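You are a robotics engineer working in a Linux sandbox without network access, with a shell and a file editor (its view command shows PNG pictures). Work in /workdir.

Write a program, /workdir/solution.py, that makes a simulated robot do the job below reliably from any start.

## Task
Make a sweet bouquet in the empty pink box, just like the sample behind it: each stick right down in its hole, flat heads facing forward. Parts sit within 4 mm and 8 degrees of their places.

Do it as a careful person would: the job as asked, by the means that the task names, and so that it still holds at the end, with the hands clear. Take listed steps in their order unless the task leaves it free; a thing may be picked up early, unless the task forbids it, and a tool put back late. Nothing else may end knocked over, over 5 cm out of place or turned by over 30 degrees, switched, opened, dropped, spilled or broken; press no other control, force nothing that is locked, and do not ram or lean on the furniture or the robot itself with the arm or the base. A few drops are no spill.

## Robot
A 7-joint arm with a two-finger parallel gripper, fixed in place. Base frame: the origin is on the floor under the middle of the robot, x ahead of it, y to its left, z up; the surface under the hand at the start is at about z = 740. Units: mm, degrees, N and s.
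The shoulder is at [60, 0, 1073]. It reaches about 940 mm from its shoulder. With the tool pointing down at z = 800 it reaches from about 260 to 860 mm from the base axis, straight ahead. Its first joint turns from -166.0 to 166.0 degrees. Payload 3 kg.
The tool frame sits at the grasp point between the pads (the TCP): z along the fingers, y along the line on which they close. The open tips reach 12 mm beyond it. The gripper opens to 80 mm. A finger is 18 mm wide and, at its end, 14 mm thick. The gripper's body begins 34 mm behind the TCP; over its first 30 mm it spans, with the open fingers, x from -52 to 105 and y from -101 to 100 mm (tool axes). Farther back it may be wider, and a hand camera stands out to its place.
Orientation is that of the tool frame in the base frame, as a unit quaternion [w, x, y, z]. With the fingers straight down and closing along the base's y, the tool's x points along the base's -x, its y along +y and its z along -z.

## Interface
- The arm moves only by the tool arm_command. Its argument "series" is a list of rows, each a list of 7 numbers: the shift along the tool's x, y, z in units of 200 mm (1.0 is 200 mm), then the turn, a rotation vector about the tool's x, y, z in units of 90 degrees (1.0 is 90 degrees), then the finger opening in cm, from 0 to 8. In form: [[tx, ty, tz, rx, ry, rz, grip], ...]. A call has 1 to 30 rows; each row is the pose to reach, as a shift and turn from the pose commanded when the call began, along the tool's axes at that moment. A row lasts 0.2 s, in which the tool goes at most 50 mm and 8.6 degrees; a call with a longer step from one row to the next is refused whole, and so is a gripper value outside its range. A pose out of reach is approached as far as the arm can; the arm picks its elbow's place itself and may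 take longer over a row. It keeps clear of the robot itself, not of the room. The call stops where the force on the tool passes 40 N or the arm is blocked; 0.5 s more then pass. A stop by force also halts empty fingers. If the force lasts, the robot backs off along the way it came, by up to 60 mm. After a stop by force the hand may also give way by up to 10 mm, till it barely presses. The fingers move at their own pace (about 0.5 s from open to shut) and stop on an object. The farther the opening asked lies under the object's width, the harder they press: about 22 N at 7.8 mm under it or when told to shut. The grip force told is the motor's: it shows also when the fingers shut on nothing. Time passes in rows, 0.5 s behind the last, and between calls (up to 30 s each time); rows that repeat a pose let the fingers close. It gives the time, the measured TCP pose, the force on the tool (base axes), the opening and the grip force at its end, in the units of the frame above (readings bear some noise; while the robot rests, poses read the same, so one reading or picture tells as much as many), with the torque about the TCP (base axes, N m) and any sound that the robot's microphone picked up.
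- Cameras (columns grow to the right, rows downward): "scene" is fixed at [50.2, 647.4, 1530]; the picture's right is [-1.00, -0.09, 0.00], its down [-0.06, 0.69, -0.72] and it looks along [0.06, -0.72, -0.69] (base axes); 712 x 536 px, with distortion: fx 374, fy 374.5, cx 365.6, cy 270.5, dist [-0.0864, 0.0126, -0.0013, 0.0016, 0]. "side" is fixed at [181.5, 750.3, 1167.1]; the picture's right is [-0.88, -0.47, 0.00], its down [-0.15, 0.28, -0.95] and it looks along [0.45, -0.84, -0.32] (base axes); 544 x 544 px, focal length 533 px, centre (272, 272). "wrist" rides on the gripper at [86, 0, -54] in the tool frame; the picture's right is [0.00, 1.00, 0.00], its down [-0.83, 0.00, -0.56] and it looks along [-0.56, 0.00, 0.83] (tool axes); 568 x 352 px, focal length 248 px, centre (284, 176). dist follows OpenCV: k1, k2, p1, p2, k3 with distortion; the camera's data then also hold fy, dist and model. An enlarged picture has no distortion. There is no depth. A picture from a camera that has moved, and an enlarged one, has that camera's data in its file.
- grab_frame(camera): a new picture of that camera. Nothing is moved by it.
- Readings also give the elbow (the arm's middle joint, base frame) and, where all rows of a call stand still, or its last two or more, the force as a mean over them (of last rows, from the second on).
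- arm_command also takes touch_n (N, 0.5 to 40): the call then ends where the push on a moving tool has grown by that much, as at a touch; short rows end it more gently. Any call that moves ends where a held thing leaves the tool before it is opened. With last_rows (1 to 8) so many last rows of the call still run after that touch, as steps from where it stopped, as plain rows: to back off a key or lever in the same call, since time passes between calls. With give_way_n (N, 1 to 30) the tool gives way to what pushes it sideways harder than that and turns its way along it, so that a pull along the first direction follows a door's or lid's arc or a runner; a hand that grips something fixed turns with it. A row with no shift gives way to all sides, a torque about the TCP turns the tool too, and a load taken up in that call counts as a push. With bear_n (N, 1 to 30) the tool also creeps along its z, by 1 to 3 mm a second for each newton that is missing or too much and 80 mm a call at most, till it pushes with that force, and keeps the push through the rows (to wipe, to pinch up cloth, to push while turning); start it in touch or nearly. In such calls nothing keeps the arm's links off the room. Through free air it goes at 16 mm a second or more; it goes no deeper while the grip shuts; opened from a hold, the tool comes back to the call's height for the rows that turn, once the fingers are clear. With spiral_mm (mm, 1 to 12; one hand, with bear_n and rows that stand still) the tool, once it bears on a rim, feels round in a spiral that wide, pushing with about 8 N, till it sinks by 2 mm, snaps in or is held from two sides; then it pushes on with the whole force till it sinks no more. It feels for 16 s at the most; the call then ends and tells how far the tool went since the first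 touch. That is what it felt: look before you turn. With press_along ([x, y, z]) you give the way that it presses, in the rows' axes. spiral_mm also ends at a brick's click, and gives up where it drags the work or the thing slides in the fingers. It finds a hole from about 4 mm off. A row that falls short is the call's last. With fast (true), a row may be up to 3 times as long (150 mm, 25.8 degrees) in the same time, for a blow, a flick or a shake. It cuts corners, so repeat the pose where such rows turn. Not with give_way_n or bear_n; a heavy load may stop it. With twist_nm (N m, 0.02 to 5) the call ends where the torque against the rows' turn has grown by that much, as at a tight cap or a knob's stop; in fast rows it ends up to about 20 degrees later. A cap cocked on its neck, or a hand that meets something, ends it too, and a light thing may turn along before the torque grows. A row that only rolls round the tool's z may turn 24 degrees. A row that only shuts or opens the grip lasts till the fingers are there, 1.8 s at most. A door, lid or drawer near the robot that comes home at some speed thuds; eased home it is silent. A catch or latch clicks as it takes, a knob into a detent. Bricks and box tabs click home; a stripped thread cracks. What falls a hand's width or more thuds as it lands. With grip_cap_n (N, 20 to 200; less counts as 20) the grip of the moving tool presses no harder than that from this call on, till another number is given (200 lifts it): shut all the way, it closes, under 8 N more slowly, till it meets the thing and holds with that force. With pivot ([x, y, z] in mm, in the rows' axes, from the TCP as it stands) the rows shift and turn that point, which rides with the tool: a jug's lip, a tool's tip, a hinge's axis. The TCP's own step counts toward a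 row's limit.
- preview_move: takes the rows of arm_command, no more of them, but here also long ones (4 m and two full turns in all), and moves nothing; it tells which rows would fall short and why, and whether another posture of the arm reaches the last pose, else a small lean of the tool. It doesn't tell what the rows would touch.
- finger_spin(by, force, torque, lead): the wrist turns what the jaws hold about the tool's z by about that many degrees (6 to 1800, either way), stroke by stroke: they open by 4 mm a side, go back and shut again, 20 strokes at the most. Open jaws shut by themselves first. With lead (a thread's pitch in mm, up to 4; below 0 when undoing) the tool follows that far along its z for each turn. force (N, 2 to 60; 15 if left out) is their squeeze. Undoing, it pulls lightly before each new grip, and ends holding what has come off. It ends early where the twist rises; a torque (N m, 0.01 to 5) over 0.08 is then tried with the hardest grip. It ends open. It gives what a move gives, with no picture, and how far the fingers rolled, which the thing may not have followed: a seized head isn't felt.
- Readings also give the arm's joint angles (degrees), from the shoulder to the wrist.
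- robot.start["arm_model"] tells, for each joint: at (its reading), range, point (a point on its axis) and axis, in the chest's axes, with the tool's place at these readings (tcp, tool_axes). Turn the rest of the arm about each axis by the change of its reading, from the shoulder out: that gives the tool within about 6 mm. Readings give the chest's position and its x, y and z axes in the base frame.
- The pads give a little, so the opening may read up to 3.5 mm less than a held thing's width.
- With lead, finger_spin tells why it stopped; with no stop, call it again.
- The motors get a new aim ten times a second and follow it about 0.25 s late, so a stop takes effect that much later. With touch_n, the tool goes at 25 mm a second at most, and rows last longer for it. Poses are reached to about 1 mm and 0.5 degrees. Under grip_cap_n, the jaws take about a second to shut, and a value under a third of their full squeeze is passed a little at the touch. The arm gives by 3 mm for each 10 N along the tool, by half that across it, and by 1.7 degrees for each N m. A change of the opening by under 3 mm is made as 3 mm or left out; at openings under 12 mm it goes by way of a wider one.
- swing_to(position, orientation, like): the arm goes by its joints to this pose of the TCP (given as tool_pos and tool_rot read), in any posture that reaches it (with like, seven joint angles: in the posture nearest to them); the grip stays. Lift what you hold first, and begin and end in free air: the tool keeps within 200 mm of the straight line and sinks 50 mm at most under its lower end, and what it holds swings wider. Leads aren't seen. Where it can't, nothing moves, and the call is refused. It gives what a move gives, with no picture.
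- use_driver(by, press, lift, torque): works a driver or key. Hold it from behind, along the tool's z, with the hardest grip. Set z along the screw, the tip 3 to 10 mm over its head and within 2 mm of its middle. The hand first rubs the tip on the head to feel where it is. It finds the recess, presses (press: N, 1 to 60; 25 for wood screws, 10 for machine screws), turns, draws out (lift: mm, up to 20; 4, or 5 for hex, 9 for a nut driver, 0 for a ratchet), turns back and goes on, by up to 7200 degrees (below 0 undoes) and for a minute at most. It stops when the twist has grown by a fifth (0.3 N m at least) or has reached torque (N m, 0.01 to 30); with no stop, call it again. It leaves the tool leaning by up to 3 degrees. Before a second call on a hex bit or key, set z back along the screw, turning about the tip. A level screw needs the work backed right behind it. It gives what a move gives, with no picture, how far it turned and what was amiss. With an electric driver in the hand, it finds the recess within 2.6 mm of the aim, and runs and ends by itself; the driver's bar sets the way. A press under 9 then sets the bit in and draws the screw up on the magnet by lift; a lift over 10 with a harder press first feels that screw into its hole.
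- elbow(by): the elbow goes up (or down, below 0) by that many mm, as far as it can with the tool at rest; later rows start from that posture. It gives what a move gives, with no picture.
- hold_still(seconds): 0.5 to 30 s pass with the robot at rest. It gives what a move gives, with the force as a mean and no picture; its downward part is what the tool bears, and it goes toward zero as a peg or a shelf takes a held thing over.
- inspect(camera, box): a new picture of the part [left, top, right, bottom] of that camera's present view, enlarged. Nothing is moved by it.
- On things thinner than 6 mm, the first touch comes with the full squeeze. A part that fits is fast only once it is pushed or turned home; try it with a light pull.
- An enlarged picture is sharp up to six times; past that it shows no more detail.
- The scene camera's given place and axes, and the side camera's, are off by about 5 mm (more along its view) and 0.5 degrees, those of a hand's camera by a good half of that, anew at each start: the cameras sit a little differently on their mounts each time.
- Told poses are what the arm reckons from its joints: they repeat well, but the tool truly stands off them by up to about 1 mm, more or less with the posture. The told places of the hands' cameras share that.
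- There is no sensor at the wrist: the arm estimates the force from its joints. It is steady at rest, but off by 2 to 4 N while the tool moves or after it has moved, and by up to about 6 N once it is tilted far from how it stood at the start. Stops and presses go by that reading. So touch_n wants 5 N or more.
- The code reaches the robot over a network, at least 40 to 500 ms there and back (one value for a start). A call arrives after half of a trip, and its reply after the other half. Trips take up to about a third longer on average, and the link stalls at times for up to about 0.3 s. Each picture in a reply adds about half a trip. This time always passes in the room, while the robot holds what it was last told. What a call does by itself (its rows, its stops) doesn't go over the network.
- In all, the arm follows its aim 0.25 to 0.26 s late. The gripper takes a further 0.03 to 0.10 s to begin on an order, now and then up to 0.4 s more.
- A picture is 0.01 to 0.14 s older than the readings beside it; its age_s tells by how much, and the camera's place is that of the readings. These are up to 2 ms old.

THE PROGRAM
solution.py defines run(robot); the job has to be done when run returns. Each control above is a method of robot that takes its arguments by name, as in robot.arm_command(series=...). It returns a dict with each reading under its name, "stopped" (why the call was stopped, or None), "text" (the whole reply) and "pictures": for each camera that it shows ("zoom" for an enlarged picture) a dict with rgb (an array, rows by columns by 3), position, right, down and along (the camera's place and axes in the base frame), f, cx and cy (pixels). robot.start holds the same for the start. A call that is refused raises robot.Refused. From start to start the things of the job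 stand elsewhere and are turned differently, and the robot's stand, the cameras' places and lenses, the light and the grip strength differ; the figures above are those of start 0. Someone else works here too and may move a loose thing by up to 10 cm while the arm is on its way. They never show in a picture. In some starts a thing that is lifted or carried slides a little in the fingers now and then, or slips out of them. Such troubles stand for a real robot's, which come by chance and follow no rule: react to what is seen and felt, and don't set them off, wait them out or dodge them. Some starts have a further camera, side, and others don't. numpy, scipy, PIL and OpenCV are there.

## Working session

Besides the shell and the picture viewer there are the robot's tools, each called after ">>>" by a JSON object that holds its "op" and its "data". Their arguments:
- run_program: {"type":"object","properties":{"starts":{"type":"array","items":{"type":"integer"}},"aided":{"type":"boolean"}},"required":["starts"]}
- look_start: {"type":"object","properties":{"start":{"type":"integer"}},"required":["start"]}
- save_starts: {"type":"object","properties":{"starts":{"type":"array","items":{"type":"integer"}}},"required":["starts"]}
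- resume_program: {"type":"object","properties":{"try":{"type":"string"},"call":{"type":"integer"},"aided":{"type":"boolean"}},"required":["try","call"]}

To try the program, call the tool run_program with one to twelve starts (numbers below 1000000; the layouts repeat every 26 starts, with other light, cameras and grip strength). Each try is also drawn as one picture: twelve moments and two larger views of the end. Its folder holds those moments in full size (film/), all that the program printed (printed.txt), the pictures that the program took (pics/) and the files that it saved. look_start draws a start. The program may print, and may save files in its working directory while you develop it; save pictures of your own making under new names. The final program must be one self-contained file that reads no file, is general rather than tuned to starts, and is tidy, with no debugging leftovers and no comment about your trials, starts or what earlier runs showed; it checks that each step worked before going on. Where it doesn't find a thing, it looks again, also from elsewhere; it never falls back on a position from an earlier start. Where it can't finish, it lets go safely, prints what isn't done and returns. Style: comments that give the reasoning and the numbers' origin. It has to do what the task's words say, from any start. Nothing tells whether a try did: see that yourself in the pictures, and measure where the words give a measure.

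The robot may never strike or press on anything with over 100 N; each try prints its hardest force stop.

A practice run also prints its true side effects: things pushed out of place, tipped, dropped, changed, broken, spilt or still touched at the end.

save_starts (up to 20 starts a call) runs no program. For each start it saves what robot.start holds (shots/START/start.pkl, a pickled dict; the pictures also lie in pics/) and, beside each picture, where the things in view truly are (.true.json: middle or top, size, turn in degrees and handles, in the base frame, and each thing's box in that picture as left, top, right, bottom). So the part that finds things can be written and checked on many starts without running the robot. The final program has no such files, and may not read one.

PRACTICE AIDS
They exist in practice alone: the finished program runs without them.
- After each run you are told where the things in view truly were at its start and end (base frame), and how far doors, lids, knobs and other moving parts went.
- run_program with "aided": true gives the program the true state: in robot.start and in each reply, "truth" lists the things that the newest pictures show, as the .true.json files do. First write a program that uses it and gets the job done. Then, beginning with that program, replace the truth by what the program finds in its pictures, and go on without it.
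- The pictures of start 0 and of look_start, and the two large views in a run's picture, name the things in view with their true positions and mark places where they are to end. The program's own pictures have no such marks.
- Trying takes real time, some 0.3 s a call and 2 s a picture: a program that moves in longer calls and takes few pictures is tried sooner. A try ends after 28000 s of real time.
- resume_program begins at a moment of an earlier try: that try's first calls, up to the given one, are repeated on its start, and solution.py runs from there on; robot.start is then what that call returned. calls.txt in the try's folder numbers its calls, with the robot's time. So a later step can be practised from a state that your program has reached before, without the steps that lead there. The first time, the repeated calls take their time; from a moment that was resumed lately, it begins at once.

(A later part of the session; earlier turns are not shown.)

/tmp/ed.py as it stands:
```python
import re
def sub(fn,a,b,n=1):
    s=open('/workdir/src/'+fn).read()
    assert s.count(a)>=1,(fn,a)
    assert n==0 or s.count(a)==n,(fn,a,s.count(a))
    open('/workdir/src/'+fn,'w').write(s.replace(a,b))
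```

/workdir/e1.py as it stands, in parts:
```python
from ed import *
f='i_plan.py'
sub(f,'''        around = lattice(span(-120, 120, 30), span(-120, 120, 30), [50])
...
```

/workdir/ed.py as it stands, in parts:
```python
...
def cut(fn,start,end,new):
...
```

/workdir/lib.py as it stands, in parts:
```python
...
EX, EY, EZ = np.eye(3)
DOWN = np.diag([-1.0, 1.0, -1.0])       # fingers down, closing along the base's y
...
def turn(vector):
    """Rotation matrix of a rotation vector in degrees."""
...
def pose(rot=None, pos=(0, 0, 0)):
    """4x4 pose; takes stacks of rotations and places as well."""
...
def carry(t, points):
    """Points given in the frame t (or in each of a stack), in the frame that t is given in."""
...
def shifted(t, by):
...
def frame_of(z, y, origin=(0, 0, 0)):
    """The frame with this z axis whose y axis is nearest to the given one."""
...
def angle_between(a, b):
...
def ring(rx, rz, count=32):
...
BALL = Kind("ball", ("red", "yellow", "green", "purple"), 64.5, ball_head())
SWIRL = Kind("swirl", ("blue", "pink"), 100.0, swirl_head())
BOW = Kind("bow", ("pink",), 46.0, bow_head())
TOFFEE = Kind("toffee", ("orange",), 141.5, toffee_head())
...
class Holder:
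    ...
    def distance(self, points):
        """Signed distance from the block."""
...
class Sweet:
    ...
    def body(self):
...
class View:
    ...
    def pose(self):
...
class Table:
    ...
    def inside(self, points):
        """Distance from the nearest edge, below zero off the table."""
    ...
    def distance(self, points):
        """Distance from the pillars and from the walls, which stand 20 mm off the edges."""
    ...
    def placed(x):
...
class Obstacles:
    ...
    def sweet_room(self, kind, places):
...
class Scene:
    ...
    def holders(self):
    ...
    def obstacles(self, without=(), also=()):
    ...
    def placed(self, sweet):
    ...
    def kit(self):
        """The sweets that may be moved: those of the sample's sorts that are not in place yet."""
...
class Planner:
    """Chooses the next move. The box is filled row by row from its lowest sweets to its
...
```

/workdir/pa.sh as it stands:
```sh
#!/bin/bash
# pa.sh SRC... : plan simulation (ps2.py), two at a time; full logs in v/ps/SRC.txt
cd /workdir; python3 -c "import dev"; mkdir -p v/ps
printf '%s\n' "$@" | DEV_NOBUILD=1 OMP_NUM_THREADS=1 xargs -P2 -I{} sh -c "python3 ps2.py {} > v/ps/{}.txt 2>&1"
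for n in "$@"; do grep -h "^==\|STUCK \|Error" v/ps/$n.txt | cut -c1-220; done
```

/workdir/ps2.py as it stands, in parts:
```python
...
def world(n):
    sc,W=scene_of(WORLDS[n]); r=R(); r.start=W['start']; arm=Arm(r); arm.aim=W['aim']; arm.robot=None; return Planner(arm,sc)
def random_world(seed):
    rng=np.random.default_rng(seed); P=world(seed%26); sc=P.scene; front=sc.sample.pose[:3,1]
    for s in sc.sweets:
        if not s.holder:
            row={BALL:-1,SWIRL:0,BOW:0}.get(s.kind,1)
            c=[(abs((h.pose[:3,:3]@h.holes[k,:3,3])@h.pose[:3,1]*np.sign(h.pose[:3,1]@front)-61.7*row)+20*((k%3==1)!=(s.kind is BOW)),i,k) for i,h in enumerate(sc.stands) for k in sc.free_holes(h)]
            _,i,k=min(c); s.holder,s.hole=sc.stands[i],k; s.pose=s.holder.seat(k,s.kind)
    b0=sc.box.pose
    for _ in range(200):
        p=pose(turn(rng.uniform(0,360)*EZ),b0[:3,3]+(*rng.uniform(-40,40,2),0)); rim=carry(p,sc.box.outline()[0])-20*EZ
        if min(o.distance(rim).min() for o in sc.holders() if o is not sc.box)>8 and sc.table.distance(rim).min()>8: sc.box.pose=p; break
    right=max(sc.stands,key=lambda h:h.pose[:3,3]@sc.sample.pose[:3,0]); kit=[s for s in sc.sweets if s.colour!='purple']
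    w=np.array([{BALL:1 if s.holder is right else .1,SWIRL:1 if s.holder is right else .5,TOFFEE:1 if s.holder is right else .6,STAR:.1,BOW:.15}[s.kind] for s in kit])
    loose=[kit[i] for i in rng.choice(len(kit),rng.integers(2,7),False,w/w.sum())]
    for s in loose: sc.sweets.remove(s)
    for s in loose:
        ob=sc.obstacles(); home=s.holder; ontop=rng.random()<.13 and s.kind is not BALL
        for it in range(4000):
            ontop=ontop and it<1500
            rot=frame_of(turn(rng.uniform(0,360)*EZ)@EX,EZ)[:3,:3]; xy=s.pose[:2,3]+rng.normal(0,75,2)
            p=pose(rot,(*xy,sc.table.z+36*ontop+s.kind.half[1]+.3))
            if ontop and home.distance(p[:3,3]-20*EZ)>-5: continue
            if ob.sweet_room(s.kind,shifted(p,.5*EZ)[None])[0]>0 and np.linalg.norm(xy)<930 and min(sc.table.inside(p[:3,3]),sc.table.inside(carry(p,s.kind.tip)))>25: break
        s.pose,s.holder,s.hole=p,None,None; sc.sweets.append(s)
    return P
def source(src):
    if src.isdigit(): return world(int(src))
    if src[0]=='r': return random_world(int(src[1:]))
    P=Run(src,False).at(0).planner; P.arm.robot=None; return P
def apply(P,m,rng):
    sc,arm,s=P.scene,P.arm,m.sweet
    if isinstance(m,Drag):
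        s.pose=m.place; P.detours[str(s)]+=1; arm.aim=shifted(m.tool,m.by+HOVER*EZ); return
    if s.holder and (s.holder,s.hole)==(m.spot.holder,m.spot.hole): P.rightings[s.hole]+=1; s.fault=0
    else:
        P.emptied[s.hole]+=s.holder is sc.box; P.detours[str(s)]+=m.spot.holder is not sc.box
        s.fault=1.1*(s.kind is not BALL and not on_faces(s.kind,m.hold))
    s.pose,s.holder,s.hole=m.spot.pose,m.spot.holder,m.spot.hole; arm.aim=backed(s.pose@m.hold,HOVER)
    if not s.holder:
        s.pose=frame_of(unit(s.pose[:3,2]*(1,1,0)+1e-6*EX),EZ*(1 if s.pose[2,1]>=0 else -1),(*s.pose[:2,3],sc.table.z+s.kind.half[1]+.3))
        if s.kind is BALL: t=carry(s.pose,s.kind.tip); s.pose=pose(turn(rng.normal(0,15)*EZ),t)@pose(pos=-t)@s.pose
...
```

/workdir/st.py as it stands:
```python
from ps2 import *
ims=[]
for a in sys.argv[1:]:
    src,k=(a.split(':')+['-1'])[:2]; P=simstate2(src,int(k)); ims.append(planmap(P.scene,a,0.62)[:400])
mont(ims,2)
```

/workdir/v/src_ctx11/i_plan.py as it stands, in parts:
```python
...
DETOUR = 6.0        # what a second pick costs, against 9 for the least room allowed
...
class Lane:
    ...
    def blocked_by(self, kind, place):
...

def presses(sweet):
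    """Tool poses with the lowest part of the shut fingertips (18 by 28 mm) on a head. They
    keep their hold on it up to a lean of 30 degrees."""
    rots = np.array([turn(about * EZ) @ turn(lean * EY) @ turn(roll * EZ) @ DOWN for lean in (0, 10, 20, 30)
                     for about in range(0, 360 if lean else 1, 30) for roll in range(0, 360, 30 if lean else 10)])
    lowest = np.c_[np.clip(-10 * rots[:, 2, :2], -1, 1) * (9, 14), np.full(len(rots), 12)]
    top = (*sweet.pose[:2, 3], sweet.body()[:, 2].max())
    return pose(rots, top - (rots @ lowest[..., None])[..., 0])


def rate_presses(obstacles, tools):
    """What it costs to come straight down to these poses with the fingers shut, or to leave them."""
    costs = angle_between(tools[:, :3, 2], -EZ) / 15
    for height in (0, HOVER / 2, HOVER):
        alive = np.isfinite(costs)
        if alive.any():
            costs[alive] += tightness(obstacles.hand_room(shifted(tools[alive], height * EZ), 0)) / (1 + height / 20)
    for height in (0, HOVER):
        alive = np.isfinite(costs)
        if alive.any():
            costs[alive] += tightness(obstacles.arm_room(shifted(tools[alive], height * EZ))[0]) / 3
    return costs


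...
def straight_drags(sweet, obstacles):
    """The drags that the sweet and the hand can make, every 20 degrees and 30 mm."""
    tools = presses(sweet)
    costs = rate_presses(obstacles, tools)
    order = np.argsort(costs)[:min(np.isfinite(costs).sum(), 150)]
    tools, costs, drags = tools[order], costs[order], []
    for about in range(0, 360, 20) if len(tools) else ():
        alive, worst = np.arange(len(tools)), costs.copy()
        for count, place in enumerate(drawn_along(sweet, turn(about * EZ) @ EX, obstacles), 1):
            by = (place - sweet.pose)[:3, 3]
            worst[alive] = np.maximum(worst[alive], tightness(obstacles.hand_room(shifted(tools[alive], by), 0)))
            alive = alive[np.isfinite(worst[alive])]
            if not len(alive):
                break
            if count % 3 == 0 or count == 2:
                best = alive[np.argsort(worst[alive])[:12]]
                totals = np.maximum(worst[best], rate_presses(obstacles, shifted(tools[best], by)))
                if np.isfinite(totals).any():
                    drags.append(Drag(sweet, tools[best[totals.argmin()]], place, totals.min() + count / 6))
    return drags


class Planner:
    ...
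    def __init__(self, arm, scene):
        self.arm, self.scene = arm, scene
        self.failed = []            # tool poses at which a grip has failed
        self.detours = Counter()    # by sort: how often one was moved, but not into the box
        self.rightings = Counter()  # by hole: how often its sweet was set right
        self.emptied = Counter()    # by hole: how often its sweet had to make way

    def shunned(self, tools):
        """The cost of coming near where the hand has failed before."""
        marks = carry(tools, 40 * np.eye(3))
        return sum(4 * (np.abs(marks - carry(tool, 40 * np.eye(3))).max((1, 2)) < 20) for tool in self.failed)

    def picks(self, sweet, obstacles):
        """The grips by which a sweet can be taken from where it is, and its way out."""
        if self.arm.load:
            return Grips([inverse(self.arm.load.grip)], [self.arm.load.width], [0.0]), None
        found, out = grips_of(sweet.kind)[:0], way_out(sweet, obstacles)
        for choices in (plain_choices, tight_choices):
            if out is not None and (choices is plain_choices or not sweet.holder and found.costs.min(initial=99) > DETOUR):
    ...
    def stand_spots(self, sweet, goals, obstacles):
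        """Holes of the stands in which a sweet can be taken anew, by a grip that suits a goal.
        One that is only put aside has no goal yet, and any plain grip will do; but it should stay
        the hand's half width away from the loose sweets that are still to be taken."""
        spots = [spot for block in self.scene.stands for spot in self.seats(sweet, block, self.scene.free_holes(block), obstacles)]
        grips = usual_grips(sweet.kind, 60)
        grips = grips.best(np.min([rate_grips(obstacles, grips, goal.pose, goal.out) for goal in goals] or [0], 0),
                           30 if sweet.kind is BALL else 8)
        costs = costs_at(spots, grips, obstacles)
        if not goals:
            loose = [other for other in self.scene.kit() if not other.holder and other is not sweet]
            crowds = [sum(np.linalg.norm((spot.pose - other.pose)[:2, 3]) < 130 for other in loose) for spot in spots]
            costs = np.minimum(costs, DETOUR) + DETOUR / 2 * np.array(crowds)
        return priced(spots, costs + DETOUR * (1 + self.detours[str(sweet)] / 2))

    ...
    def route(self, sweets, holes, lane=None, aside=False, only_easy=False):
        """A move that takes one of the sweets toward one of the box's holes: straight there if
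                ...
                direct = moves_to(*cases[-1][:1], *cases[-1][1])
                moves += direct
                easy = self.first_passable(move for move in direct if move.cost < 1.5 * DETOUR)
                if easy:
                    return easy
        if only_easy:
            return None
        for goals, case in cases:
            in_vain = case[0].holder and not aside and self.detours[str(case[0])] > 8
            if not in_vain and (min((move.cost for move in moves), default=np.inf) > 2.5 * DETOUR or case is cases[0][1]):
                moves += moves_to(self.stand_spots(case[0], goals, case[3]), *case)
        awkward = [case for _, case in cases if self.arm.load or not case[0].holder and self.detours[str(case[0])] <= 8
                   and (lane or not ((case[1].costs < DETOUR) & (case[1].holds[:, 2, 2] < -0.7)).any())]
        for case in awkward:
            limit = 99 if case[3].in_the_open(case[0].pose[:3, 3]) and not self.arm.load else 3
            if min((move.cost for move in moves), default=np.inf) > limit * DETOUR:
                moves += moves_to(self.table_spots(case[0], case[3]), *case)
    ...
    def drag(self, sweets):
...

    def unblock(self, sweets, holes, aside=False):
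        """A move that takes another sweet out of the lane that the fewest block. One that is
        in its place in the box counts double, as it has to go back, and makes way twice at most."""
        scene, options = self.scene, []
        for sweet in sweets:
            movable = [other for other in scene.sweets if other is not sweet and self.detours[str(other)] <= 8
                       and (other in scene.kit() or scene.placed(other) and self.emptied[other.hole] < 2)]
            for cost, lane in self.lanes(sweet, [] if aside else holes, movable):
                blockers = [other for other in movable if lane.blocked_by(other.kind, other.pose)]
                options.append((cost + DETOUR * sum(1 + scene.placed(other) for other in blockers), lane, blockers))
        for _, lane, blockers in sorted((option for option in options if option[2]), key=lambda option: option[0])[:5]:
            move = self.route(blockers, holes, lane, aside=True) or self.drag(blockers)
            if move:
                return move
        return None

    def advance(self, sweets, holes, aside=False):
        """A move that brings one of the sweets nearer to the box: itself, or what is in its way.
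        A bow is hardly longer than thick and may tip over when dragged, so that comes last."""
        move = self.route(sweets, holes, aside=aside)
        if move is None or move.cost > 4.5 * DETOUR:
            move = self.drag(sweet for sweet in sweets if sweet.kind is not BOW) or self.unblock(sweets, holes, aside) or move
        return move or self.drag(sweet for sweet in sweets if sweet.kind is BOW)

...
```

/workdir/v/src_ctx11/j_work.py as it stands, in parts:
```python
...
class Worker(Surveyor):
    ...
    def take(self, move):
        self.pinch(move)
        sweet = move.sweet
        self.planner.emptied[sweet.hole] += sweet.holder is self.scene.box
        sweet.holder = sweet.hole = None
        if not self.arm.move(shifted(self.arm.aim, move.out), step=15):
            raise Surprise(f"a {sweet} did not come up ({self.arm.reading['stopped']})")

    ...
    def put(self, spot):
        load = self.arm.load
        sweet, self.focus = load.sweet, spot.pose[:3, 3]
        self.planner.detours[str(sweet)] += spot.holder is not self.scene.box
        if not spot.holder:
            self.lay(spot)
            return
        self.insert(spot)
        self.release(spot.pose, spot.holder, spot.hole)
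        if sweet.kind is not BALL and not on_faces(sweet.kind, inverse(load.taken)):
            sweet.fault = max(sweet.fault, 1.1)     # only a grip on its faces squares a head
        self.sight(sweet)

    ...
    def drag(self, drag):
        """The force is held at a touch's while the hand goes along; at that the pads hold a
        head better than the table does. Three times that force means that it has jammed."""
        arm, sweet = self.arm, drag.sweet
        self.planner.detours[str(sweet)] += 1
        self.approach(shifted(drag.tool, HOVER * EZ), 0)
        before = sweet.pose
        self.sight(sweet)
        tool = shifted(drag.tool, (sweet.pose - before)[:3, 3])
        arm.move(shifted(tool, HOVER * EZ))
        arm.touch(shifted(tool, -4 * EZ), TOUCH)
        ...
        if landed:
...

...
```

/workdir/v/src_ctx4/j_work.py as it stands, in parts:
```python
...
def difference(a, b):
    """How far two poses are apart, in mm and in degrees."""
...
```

```bash
cd /workdir && cat > t.py <<'E'
from ed import *
f='i_plan.py'
sub(f,'''        self.detours = Counter()    # by sort: how often one was moved, but not into the box
''','''        self.detours = Counter()    # by sort, loose and standing ones apart: moves that did not end in the box
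''')
sub(f,'''        self.emptied = Counter()    # by hole: how often its sweet had to make way

''','''        self.emptied = Counter()    # by hole: how often its sweet had to make way
        self.cleared = []           # where a sweet was for which a lane was cleared, and that lane

    def spent(self, sweet):
        return self.detours[str(sweet), bool(sweet.holder)]

    def note(self, move):
        """Counts a move as it begins. Detours get dearer with their number, so none goes on for ever."""
        sweet = move.sweet
        self.detours[str(sweet), bool(sweet.holder)] += isinstance(move, Drag) or move.spot.holder is not self.scene.box
        self.emptied[sweet.hole] += sweet.holder is self.scene.box

''')
sub(f,'self.detours[str(sweet)]','self.spent(sweet)',0)
sub(f,'self.detours[str(case[0])]','self.spent(case[0])',0)
sub(f,'self.detours[str(other)]','self.spent(other)',0)
sub(f,'''        the hand's half width away from the loose sweets that are still to be taken."""''','''        the hand's half width away from the loose sweets that are still to be taken, and out of
        the lanes that were cleared for others."""''')
sub(f,'''            crowds = [sum(np.linalg.norm((spot.pose - other.pose)[:2, 3]) < 130 for other in loose) for spot in spots]
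''','''            lanes = [lane for place, lane in self.cleared
                     if any(difference(place, other.pose)[0] < 10 for other in self.scene.kit() if other is not sweet)]
            crowds = [sum(np.linalg.norm((spot.pose - other.pose)[:2, 3]) < 130 for other in loose)
                      + 4 * any(lane.blocked_by(sweet.kind, spot.pose) for lane in lanes) for spot in spots]
''')
sub(f,'''                options.append((cost + DETOUR * sum(1 + scene.placed(other) for other in blockers), lane, blockers))
        for _, lane, blockers in sorted((option for option in options if option[2]), key=lambda option: option[0])[:5]:
            move = self.route(blockers, holes, lane, aside=True) or self.drag(blockers)
            if move:
                return move
''','''                options.append((cost + DETOUR * sum(1 + scene.placed(other) for other in blockers), sweet, lane, blockers))
        for _, sweet, lane, blockers in sorted((option for option in options if option[3]), key=lambda option: option[0])[:5]:
            move = self.route(blockers, holes, lane, aside=True) or self.drag(blockers)
            if move:
                self.cleared.append((sweet.pose, lane))
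                return move
''')
sub(f,'''    def unblock(self, sweets, holes, aside=False):''','''    def unblock(self, sweets, holes, aside=False, patience=8):''')
sub(f,'''other is not sweet and self.spent(other) <= 8''','''other is not sweet and self.spent(other) <= patience''')
sub(f,'''            move = self.drag(sweet for sweet in sweets if sweet.kind is not BOW) or self.unblock(sweets, holes, aside) or move
''','''            move = (self.drag(sweet for sweet in sweets if sweet.kind is not BOW)
                    or self.unblock(sweets, holes, aside, 2 if move else 8) or move)
''')
f='j_work.py'
sub(f,'''        self.planner.emptied[sweet.hole] += sweet.holder is self.scene.box
''','''        self.planner.note(move)
''')
sub(f,'''        self.planner.detours[str(sweet)] += spot.holder is not self.scene.box
''','')
sub(f,'''        self.planner.detours[str(sweet)] += 1
''','''        self.planner.note(drag)
''')
s=open('ps2.py').read()
s=s.replace("s.pose=m.place; P.detours[str(s)]+=1;","s.pose=m.place; P.note(m);").replace("P.emptied[s.hole]+=s.holder is sc.box; P.detours[str(s)]+=m.spot.holder is not sc.box","P.note(m)")
a=s.index("    for s in loose:\n        ob=sc.obstacles()"); b=s.index("    return P\ndef source")
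s=s[:a]+'''    for s in loose:
        ob=sc.obstacles(); B=s.kind.body
        def floor(pts):
            z=np.full(pts.shape[:-1],sc.table.z)
            for h in sc.holders():
                q=pts.copy(); q[...,2]=h.pose[2,3]-10; z=np.where(h.distance(q)<0,np.maximum(z,h.pose[2,3]),z)
            return z
        for it in range(4000):
            yaw=turn(rng.uniform(0,360)*EZ); xy=s.pose[:2,3]+rng.normal(0,75,2)
            ps=np.array([pose(yaw@turn(a*EY)@frame_of(EX,EZ)[:3,:3],(*xy,0)) for a in np.arange(-40,41,1.)]); pts=carry(ps,B[:,:3])
            z=(floor(pts)+B[:,3]-pts[...,2]).max(1); i=(z+.1*(ps[:,2,:3]@s.kind.tip)).argmin(); p=shifted(ps[i],(z[i]+.3)*EZ)
            up=z[i]>sc.table.z+25; sl=abs(i-40)
            if sl>28 or up and (s.kind is BALL or rng.random()<.6) or not up and sl>12 and rng.random()<.9: continue
            if (sc.box.distance(pts[i]*(1,1,0)+770*EZ)<2).any(): continue
            if ob.sweet_room(s.kind,shifted(p,1*EZ)[None])[0]>0 and np.linalg.norm(xy)<920 and sc.table.inside(p[:3,3])>72 and sc.table.inside(carry(p,s.kind.tip))>4: break
        s.pose,s.holder,s.hole=p,None,None; sc.sweets.append(s)
'''+s[b:]
s=s.replace("STAR:.1,BOW:.15","STAR:.04,BOW:.1").replace("rng.uniform(-40,40,2)","rng.uniform(-30,30,2)")
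open('ps2.py','w').write(s)
E
python3 t.py; grep -n "detours" src/*.py; (./pa.sh $(seq -f "r%g" 0 51) > v/pa_r2.txt 2>&1 &) ; sleep 570; cat v/ps/r{0..15}.txt | grep "^==\|STUCK \|Error"
```

```text
src/i_plan.py:344:        self.detours = Counter()    # by sort, loose and standing ones apart: moves that did not end in the box
src/i_plan.py:350:        return self.detours[str(sweet), bool(sweet.holder)]
src/i_plan.py:355:        self.detours[str(sweet), bool(sweet.holder)] += isinstance(move, Drag) or move.spot.holder is not self.scene.box
== r0 21 moves 38 s drags 0 table 1 emptied 0 unsquared [0] 
== r1 22 moves 80 s drags 0 table 1 emptied 0 unsquared [0] 
== r2 22 moves 33 s drags 0 table 1 emptied 0 unsquared [0] 
== r3 26 moves 131 s drags 0 table 3 emptied 0 unsquared [0] 
== r4 21 moves 81 s drags 0 table 1 emptied 0 unsquared [0] 
== r5 23 moves 63 s drags 1 table 1 emptied 0 unsquared [0] 
== r6 23 moves 88 s drags 0 table 1 emptied 0 unsquared [0] 
== r7 21 moves 65 s drags 0 table 0 emptied 0 unsquared [0] 
== r8 22 moves 114 s drags 0 table 1 emptied 0 unsquared [] STUCK
   STUCK [13] [('orange toffee', None, [404.0, 822.0, 747.0], 0)]
== r9 25 moves 96 s drags 0 table 1 emptied 0 unsquared [0] 
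== r10 23 moves 65 s drags 1 table 1 emptied 0 unsquared [0] 
== r11 20 moves 48 s drags 0 table 0 emptied 0 unsquared [0] 
== r12 20 moves 40 s drags 0 table 1 emptied 0 unsquared [0] 
== r13 23 moves 93 s drags 2 table 0 emptied 0 unsquared [0] 
== r14 21 moves 61 s drags 1 table 0 emptied 0 unsquared [0] 
```

```bash
cd /workdir
cat why2.py; sleep 560; cat v/ps/r{15..31}.txt | grep "^==\|STUCK \|Error"
```

```text
from ps2 import *
for a in sys.argv[1:]:
    src,k=(a.split(':')+['-1'])[:2]; P=simstate2(src,int(k)); sc=P.scene
    for s in [s for s in sc.kit() if not s.holder]:
        ob=sc.obstacles([s]); out=way_out(s,ob); print(a,s,s.pose[:3,3],'r',np.linalg.norm(s.pose[:2,3]).round(),'inside',sc.table.inside(s.pose[:3,3]).round(),'out',out)
        g=grips_of(s.kind,tight_choices)+grips_of(s.kind); T=s.pose@g.holds; ok=np.isfinite(leaning(T)); g=g[ok]; T=T[ok]
        hand=np.min([ob.hand_room(backed(T,by),g.widths+2*GAP) for by in (0,20,40,60)],0)
        i=np.argsort(-hand)[:max(8,min((hand>-4).sum(),400))]; q,sl=ob.model.posture(T[i]); links=ob.links_room(q)
        for j in np.argsort(-np.min([hand[i],links-2,2*sl-8],0))[:4]: print('   pick hand',hand[i[j]].round(1),'links',links[j].round(),'slack',sl[j].round(),'w',g.widths[i[j]].round(),'lean',angle_between(T[i[j],:3,2],-EZ).round(),q[j].round())
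        T=presses(s); hand=np.min([ob.hand_room(shifted(T,h*EZ),0) for h in (0,30,60)],0); q,sl=ob.model.posture(T); links=ob.links_room(q)
        for j in np.argsort(-np.min([hand,links,2*sl-4],0))[:2]: print('   press hand',hand[j].round(1),'links',links[j].round(),'slack',sl[j].round(),'lean',angle_between(T[j,:3,2],-EZ).round())
        print('   drawn',[len(list(drawn_along(s,turn(a*EZ)@EX,ob))) for a in range(0,360,20)],len(straight_drags(s,ob)))
== r15 26 moves 64 s drags 1 table 0 emptied 0 unsquared [0] 
== r16 20 moves 45 s drags 0 table 0 emptied 0 unsquared [0] 
== r17 22 moves 187 s drags 0 table 0 emptied 1 unsquared [0] 
== r18 21 moves 40 s drags 1 table 0 emptied 0 unsquared [0] 
== r19 23 moves 105 s drags 0 table 1 emptied 0 unsquared [0] 
== r20 19 moves 30 s drags 0 table 0 emptied 0 unsquared [0] 
== r21 22 moves 59 s drags 0 table 1 emptied 0 unsquared [0] 
== r22 22 moves 41 s drags 1 table 1 emptied 0 unsquared [0] 
== r23 28 moves 83 s drags 1 table 1 emptied 0 unsquared [0] 
== r24 21 moves 35 s drags 0 table 1 emptied 0 unsquared [0] 
== r25 23 moves 74 s drags 1 table 0 emptied 0 unsquared [0] 
== r26 20 moves 51 s drags 1 table 0 emptied 0 unsquared [0] 
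== r27 24 moves 121 s drags 1 table 1 emptied 0 unsquared [0] 
== r28 20 moves 67 s drags 0 table 0 emptied 0 unsquared [0] 
== r29 22 moves 84 s drags 1 table 1 emptied 0 unsquared [0] 
```

```bash
cd /workdir && sleep 575; ls -t v/ps/*.txt | head -3
```

```text
v/ps/r42.txt
v/ps/r40.txt
v/ps/r41.txt
```

```bash
cd /workdir && sleep 400; cat v/pa_r2.txt | awk '$3>28 || /STUCK/'; ls -t v/ps/*.txt | head -3
```

```text
== r8 22 moves 114 s drags 0 table 1 emptied 0 unsquared [] STUCK
   STUCK [13] [('orange toffee', None, [404.0, 822.0, 747.0], 0)]
== r36 22 moves 235 s drags 1 table 2 emptied 0 unsquared [0] STUCK
   STUCK [6] [('blue swirl', None, [744.0, 163.0, 747.0], 0)]
v/ps/r51.txt
v/ps/r49.txt
v/ps/r50.txt
```

```bash
cd /workdir && python3 st.py r8 r36 r8:0 r36:0 2>&1 | tail -3; python3 why2.py r8 r36; (./pa.sh $(seq -f "r%g" 52 129) > v/pa_r3.txt 2>&1 &)
```

```text
r8 orange toffee [403.6 822.1 747.3] r 916.0 inside 259.0 out [ 0.  0. 52.]
   pick hand 4.5 links 25.0 slack -1.0 w 57.0 lean 20.0 [  73.   94.  -10.   10.   -8.   67. -116.]
   pick hand 4.5 links -6.0 slack -1.0 w 57.0 lean 20.0 [64. 93.  8.  6.  4. 92. 54.]
   pick hand 4.5 links 25.0 slack -1.0 w 57.0 lean 20.0 [ 71.  95. -10.   9.  -7.  67.  63.]
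   pick hand 4.5 links 7.0 slack -1.0 w 57.0 lean 10.0 [66. 94.  4.  6.  2. 86. 55.]
   press hand 16.7 links 11.0 slack -1.0 lean 20.0
   press hand 3.7 links 10.0 slack -1.0 lean 30.0
   drawn [6, 6, 6, 19, 23, 24, 24, 18, 15, 10, 7, 7, 7, 8, 20, 19, 24, 11] 0
r36 blue swirl [744.3 162.8 746.9] r 762.0 inside 286.0 out [ 0.  0. 52.]
   pick hand -7.6 links 24.0 slack 25.0 w 4.0 lean 45.0 [-8. 73.  8. 52. 33. 79. 52.]
   pick hand -11.9 links -21.0 slack -1.0 w 4.0 lean 60.0 [-13.  88.  20.  29.  31.  95.  56.]
   pick hand -11.9 links -23.0 slack -1.0 w 4.0 lean 60.0 [-12.  89.  19.  29.  33.  94.  57.]
   pick hand -10.4 links -63.0 slack 28.0 w 40.0 lean 40.0 [ 49.  59. -40. 105. -30.  -5. -95.]
   press hand -10.0 links 8.0 slack 49.0 lean 10.0
   press hand -11.1 links 15.0 slack 47.0 lean 30.0
   drawn [0, 0, 0, 0, 1, 24, 12, 8, 6, 5, 6, 11, 17, 24, 24, 1, 0, 0] 0
```

View /workdir/v/a.png

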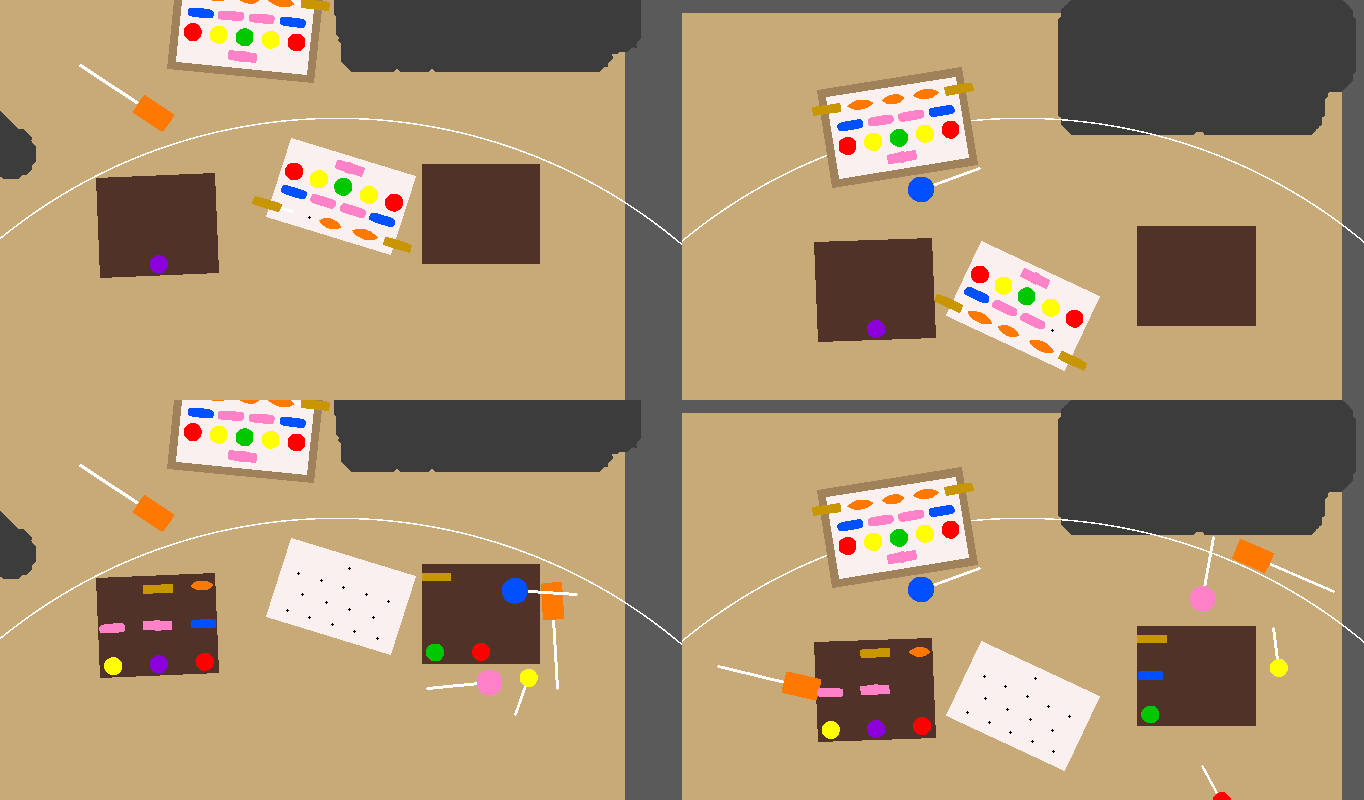

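```bash
cd /workdir; ps aux | grep -c "ps2.py"; cat src/c_things.py
```

```text
6

# ---------------------------------------------------------------- the things of the job
# All sizes are in mm and were measured on the kit itself in enlarged pictures.

TABLE_Z = 740.0             # told; the calibration on the box refines it
REACH = 1020.0              # from the base's axis; nothing farther off can be fetched
STICK_RADIUS = 2.25
TIP_RADIUS = 1.7
HOLE_DEPTH = 30.0
PLINTH_HEIGHT = 34.0        # the sample stands on one
MOUTH_RADIUS = 5.2          # the holes are countersunk
PLAY = 2.6                  # degrees by which a stick can lean toward each side of its square hole


def ring(rx, rz, count=32):
    a = np.arange(count) * 2 * np.pi / count
    return np.c_[rx * np.cos(a), np.zeros(count), rz * np.sin(a)]


def both_faces(points, half):
    return np.r_[points + half * EY, points - half * EY]


def ball_head():
    k = np.arange(300) + 0.5            # a golden-angle spiral covers a sphere evenly
    z = 1 - k / 150
    return [13.6 * np.c_[np.sqrt(1 - z * z) * np.cos(2.4 * k), np.sqrt(1 - z * z) * np.sin(2.4 * k), z]]


def swirl_head():
    layers = [(20, 0), (20, 3), (19.2, 5), (17, 6), (11, 6), (4, 6)]
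    return [np.vstack([both_faces(ring(r, r, int(2.4 * r)), half) for r, half in layers])]


def toffee_head():
    """A pillow: full thickness in the middle, flat at the seams."""
    u, v = lattice(span(-1, 1, 0.25), span(-1, 1, 0.15)).T
    half = 0.5 + 6.5 * np.sqrt(1 - u ** 2) * (1 - v ** 2) ** 0.8
    x, z = u * (15.5 + v ** 2), 28.5 * v
    return [np.r_[np.c_[x, half, z], np.c_[x, -half, z]]]


def star_head():
    """Five kites round the middle."""
    kite = np.array([[0, 0, 0], [-7, 0, 9.7], [0, 0, 24.2], [7, 0, 9.7], [0, 0, 0]])
    kite = np.vstack([kite[:-1] + s * np.diff(kite, axis=0) for s in (0, 0.33, 0.67)])
    return [np.r_[kite, both_faces(kite, 6)] @ turn(72 * k * EY) for k in range(5)]


def bow_head():
    loops = [ring(10, 9, 20) + side * 12.5 * EX for side in (-1, 1)]
    return [np.r_[loop, both_faces(loop, 6.5)] for loop in loops] + [both_faces(ring(4, 7, 8), 8)]


class Kind:
    """A sort of sweet. Its frame is in the middle of the head: z up the stick, y out of the
    flat face. `reach` is the way from there to the stick's tip; the head is given as convex
    parts."""

    def __init__(self, name, colours, reach, parts):
        self.name, self.colours, self.reach, self.parts = name, colours, reach, parts
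        head = np.vstack(parts)
        self.head = head[np.unique(np.round(head / 4), axis=0, return_index=True)[1]]
        self.half = np.abs(head).max(0)
        self.tip = -reach * EZ
        self.neck = -head[:, 2].min()
        stick = span(-reach + STICK_RADIUS, -self.neck, 4)[:, None] * EZ
        # the whole sweet as small balls (x, y, z, radius), for clearances
        self.body = np.r_[np.c_[self.head, np.full(len(self.head), 0.3)],
                          np.c_[stick, np.full(len(stick), STICK_RADIUS)]]


BALL = Kind("ball", ("red", "yellow", "green", "purple"), 64.5, ball_head())
SWIRL = Kind("swirl", ("blue", "pink"), 100.0, swirl_head())
BOW = Kind("bow", ("pink",), 46.0, bow_head())
TOFFEE = Kind("toffee", ("orange",), 141.5, toffee_head())
STAR = Kind("star", ("gold",), 140.0, star_head())
KINDS = (BALL, SWIRL, BOW, TOFFEE, STAR)
SORTS = [(kind, colour) for kind in KINDS for colour in kind.colours]


class Holder:
    """A block with holes. Its frame is in the middle of its top, with -y to the front. A
    hole's frame is in its mouth, with z out of it and y as the holder's."""

    def __init__(self, name, size, holes, shade):
        self.name, self.size, self.shade = name, np.array(size, float), shade
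        self.holes = np.array([pose(turn(fan * EY), (x, y, 0)) for x, y, fan in holes])
        self.pose = None

    def seat(self, hole, kind):
        """The pose of a sweet that stands right down in a hole and faces forward."""
        return self.pose @ self.holes[hole] @ pose(pos=(kind.reach - HOLE_DEPTH) * EZ)

    def rows(self):
        """The holes row by row, from the front."""
        return [list(row) for _, row in itertools.groupby(range(len(self.holes)), lambda hole: self.holes[hole, 1, 3])]

    def distance(self, points):
        """Signed distance from the block."""
        local = (points - self.pose[:3, 3]) @ self.pose[:3, :3] + self.size[2] / 2 * EZ
        return box_distance(np.abs(local) - self.size / 2)

    def corners(self):
        """The four lower corners, then the four upper ones."""
        x, y, z = self.size
        return carry(self.pose, lattice([-z, 0], [-y / 2, y / 2], [-x / 2, x / 2])[:, ::-1])

    def may_hide(self, point, eye):
        """False if both lie outside the same face."""
        local = carry(inverse(self.pose), [point, eye]) + self.size[2] / 2 * EZ
        return not ((local.min(0) > self.size / 2) | (local.max(0) < -self.size / 2)).any()

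    def outline(self, step=6.0):
        """Points along the top's rim, with their outward normals."""
        points, normals = [], []
        for axis, side in itertools.product((0, 1), (-1, 1)):
            along = span(-self.size[1 - axis] / 2, self.size[1 - axis] / 2, step)[:, None]
            normal = side * np.eye(3)[axis]
            points.append(normal * self.size / 2 + along * np.eye(3)[1 - axis])
            normals.append(np.tile(normal, (len(along), 1)))
        return np.vstack(points), np.vstack(normals)


def box_distance(excess):
    """Signed distance from a box, given by how much each coordinate passes its half size."""
    axes = np.moveaxis(excess, -1, 0)
    return np.sqrt(sum(np.maximum(axis, 0) ** 2 for axis in axes)) + np.minimum(functools.reduce(np.maximum, axes), 0)


def bouquet_box(name, upright=0.0):
    """Each hole as x, y and the angle by which it fans out sideways (the sample's sticks)."""
    rows = {-48: [(0, 0)], -16: [(0, 0), (38, 7), (76, 14)], 16: [(20, 4), (60, 12)],
            47: [(0, 0), (38, 8.7), (76, 17)]}
    holes = sorted({(side * x, y, side * fan or upright) for y, row in rows.items() for x, fan in row
                    for side in (-1, 1)}, key=lambda hole: (hole[1], hole[0]))
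    return Holder(name, (210, 132, 45), holes, "white")


def stand():
    holes = [(x, y, 0) for y in (-61.7, 0, 61.7) for x in (-74, 0, 74)]
    return Holder("stand", (190, 160, 36), holes, "dark")


def plinth(sample):
    block = Holder("plinth", (236, 158, PLINTH_HEIGHT), [], "wood")
    block.pose = shifted(sample.pose, -sample.size[2] * EZ)
    return block


class Sweet:
    def __init__(self, kind, colour, place, holder=None, hole=None):
        self.kind, self.colour, self.pose = kind, colour, place
        self.holder, self.hole = holder, hole       # where its stick is in, if anywhere
        self.quality, self.seen_close = 0.0, False
        self.fault = 0.0        # how badly it stands in its hole: over 1 is worth a pinch, over 1.5 is wrong
        self.doubted = False    # one picture has missed it here, but a closer look did not

    def __str__(self):
        return f"{self.colour} {self.kind.name}"

    def shade(self):
        return "ribbon" if self.kind is BOW and abs(self.pose[2, 1]) > 0.5 else self.colour

    def body(self):
        return np.c_[carry(self.pose, self.kind.body[:, :3]), self.kind.body[:, 3]]


# The hand as boxes in the tool frame (lower and upper corner): the told sizes, and the rest
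# as pictures of the hand show it. A finger's y counts from its pad.
FINGER = np.array([((-9, 0, -8), (9, 14, 12)),
                   ((-10.5, 4, -18), (10.5, 21, -8)),
                   ((-10.5, 8, -34), (10.5, 27, -18))], float)
PALM = np.array([((-22, -103, -120), (22, 105, -34)),       # body and its cable
                 ((-52, -25, -84), (-22, 25, -40)),         # block on the body's back
                 ((68, -14, -78), (106, 14, -35)),          # camera
                 ((22, -7, -96), (72, 7, -56)),             # its bracket
                 ((-33, -50, -100), (33, 50, -65)),         # flange
                 ((10, -80, -145), (80, -10, -100))], float)    # knob on the last link


def box_points(boxes, step):
    """Points over boxes, their corners among them."""
    return np.vstack([lattice(*[span(*ends, step) for ends in box.T]) for box in boxes])
```

```bash
cd /workdir && cat > t.py <<'E'
from ed import *
f='i_plan.py'
cut(f,'def presses(sweet):','def rate_presses','''def presses(sweet, off_middle):
    """Tool poses with the lowest part of the shut fingertips (18 by 28 mm) on a head: on its
    middle, or as far from that as the head stays flat on the table."""
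    rots = np.array([turn(about * EZ) @ turn(lean * EY) @ turn(roll * EZ) @ DOWN for lean in (0, 10, 20, 30, 40)
                     for about in range(0, 360 if lean else 1, 30) for roll in range(0, 360, 30 if lean else 10)])
    lowest = np.c_[np.clip(-10 * rots[:, 2, :2], -1, 1) * (9, 14), np.full(len(rots), 12)]
    points = {SWIRL: ring(13, 13, 6), TOFFEE: [-16 * EZ, 9 * EZ]}.get(sweet.kind if off_middle else None, [0 * EZ])
    tops = carry(sweet.pose, points) + (sweet.kind.half[1] + 0.3) * EZ
    return np.concatenate([pose(rots, top - (rots @ lowest[..., None])[..., 0]) for top in tops])


''')
sub(f,'''    """What it costs to come straight down to these poses with the fingers shut, or to leave them."""
    costs = angle_between(tools[:, :3, 2], -EZ) / 15
''','''    """What it costs to come straight down to these poses with the fingers shut, or to leave them.
    Their hold on a head is sure up to a lean of 30 degrees."""
    lean = angle_between(tools[:, :3, 2], -EZ)
    costs = lean / 15 + 2 * DETOUR * (lean > 35)
''')
sub(f,'''    tools = presses(sweet)
    costs = rate_presses(obstacles, tools)
''','''    tools = presses(sweet, False)
    costs = rate_presses(obstacles, tools)
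    if costs.min() > 2 * DETOUR:
        more = presses(sweet, True)
        tools, costs = np.r_[tools, more], np.r_[costs, rate_presses(obstacles, more) + DETOUR / 2]
''')
E
python3 t.py; grep -n "sweet.body()\[:, 2\].max()" -r src; sed -i 's/presses(s);/np.r_[presses(s,False),presses(s,True)];/' why2.py; python3 why2.py r8 r36
```

```text
r8 orange toffee [403.6 822.1 747.3] r 916.0 inside 259.0 out [ 0.  0. 52.]
   pick hand 4.5 links 25.0 slack -1.0 w 57.0 lean 20.0 [  73.   94.  -10.   10.   -8.   67. -116.]
   pick hand 4.5 links -6.0 slack -1.0 w 57.0 lean 20.0 [64. 93.  8.  6.  4. 92. 54.]
   pick hand 4.5 links 25.0 slack -1.0 w 57.0 lean 20.0 [ 71.  95. -10.   9.  -7.  67.  63.]
   pick hand 4.5 links 7.0 slack -1.0 w 57.0 lean 10.0 [66. 94.  4.  6.  2. 86. 55.]
   press hand 16.4 links 25.0 slack -1.0 lean 10.0
   press hand -0.4 links 25.0 slack -1.0 lean 10.0
   drawn [6, 6, 6, 19, 23, 24, 24, 18, 15, 10, 7, 7, 7, 8, 20, 19, 24, 11] 0
r36 blue swirl [744.3 162.8 746.9] r 762.0 inside 286.0 out [ 0.  0. 52.]
   pick hand -7.6 links 24.0 slack 25.0 w 4.0 lean 45.0 [-8. 73.  8. 52. 33. 79. 52.]
   pick hand -11.9 links -21.0 slack -1.0 w 4.0 lean 60.0 [-13.  88.  20.  29.  31.  95.  56.]
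   pick hand -11.9 links -23.0 slack -1.0 w 4.0 lean 60.0 [-12.  89.  19.  29.  33.  94.  57.]
   pick hand -10.4 links -63.0 slack 28.0 w 40.0 lean 40.0 [ 49.  59. -40. 105. -30.  -5. -95.]
   press hand -4.1 links 25.0 slack 49.0 lean 0.0
   press hand -4.3 links 25.0 slack 48.0 lean 10.0
   drawn [0, 0, 0, 0, 1, 24, 12, 8, 6, 5, 6, 11, 17, 24, 24, 1, 0, 0] 0
```

```bash
cd /workdir && cat > t.py <<'E'
from ed import *
f='i_plan.py'
cut(f,'    points = {SWIRL: ring(13','def rate_presses','''    shifts = {SWIRL: ring(13, 13, 8), TOFFEE: [-16 * EZ, 9 * EZ]}.get(sweet.kind if off_middle else None, [0 * EZ])
    overhang = np.where(rots[:, 2, 2:] < -0.99, 1.5, 1)       # level fingertips bear with any part
    tools = pose(rots, (*sweet.pose[:2, 3], carry(sweet.pose, sweet.kind.head)[:, 2].max()) - (rots @ lowest[..., None])[..., 0])
    return np.concatenate([shifted(tools, overhang * (sweet.pose[:3, :3] @ shift) * (1, 1, 0)) for shift in shifts])


''')
E
python3 t.py; python3 why2.py r36 | tail -3; cat > t.py <<'E'
from ps2 import *
out=[]
for n in range(26):
    P=world(n); sc=P.scene; sh=P.arm.model.points[0]
    pl=[h for h in sc.holders() if h.name=='plinth'][0]
    for s in sc.sweets:
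        if not s.holder: out.append((round(np.linalg.norm((s.pose[:3,3]-sh)[:2])),round(float(pl.distance(s.body()[:,:3]).min())),n,str(s),sh.round().tolist()))
print(sorted(out)[-8:]); print(sorted(out,key=lambda o:o[1])[:6])
E
python3 t.py
```

```text
   press hand 2.2 links 23.0 slack 50.0 lean 0.0
   press hand -0.6 links 23.0 slack 50.0 lean 0.0
   drawn [0, 0, 0, 0, 1, 24, 12, 8, 6, 5, 6, 11, 17, 24, 24, 1, 0, 0] 36
[(827, 352, 11, 'pink swirl', [60.0, 0.0, 1073.0]), (841, 39, 8, 'orange toffee', [60.0, 0.0, 1073.0]), (842, 322, 3, 'blue swirl', [60.0, 0.0, 1073.0]), (846, 303, 25, 'orange toffee', [60.0, -0.0, 1073.0]), (849, 307, 11, 'orange toffee', [60.0, 0.0, 1073.0]), (854, 217, 5, 'pink swirl', [60.0, 0.0, 1073.0]), (857, 100, 24, 'orange toffee', [60.0, 0.0, 1073.0]), (862, 463, 22, 'orange toffee', [60.0, 0.0, 1073.0])]
[(707, 10, 14, 'orange toffee', [60.0, -0.0, 1073.0]), (704, 13, 19, 'orange toffee', [60.0, 0.0, 1073.0]), (730, 16, 2, 'orange toffee', [60.0, -0.0, 1073.0]), (746, 17, 11, 'orange toffee', [60.0, 0.0, 1073.0]), (720, 19, 4, 'orange toffee', [60.0, 0.0, 1073.0]), (825, 20, 20, 'orange toffee', [60.0, 0.0, 1073.0])]
```

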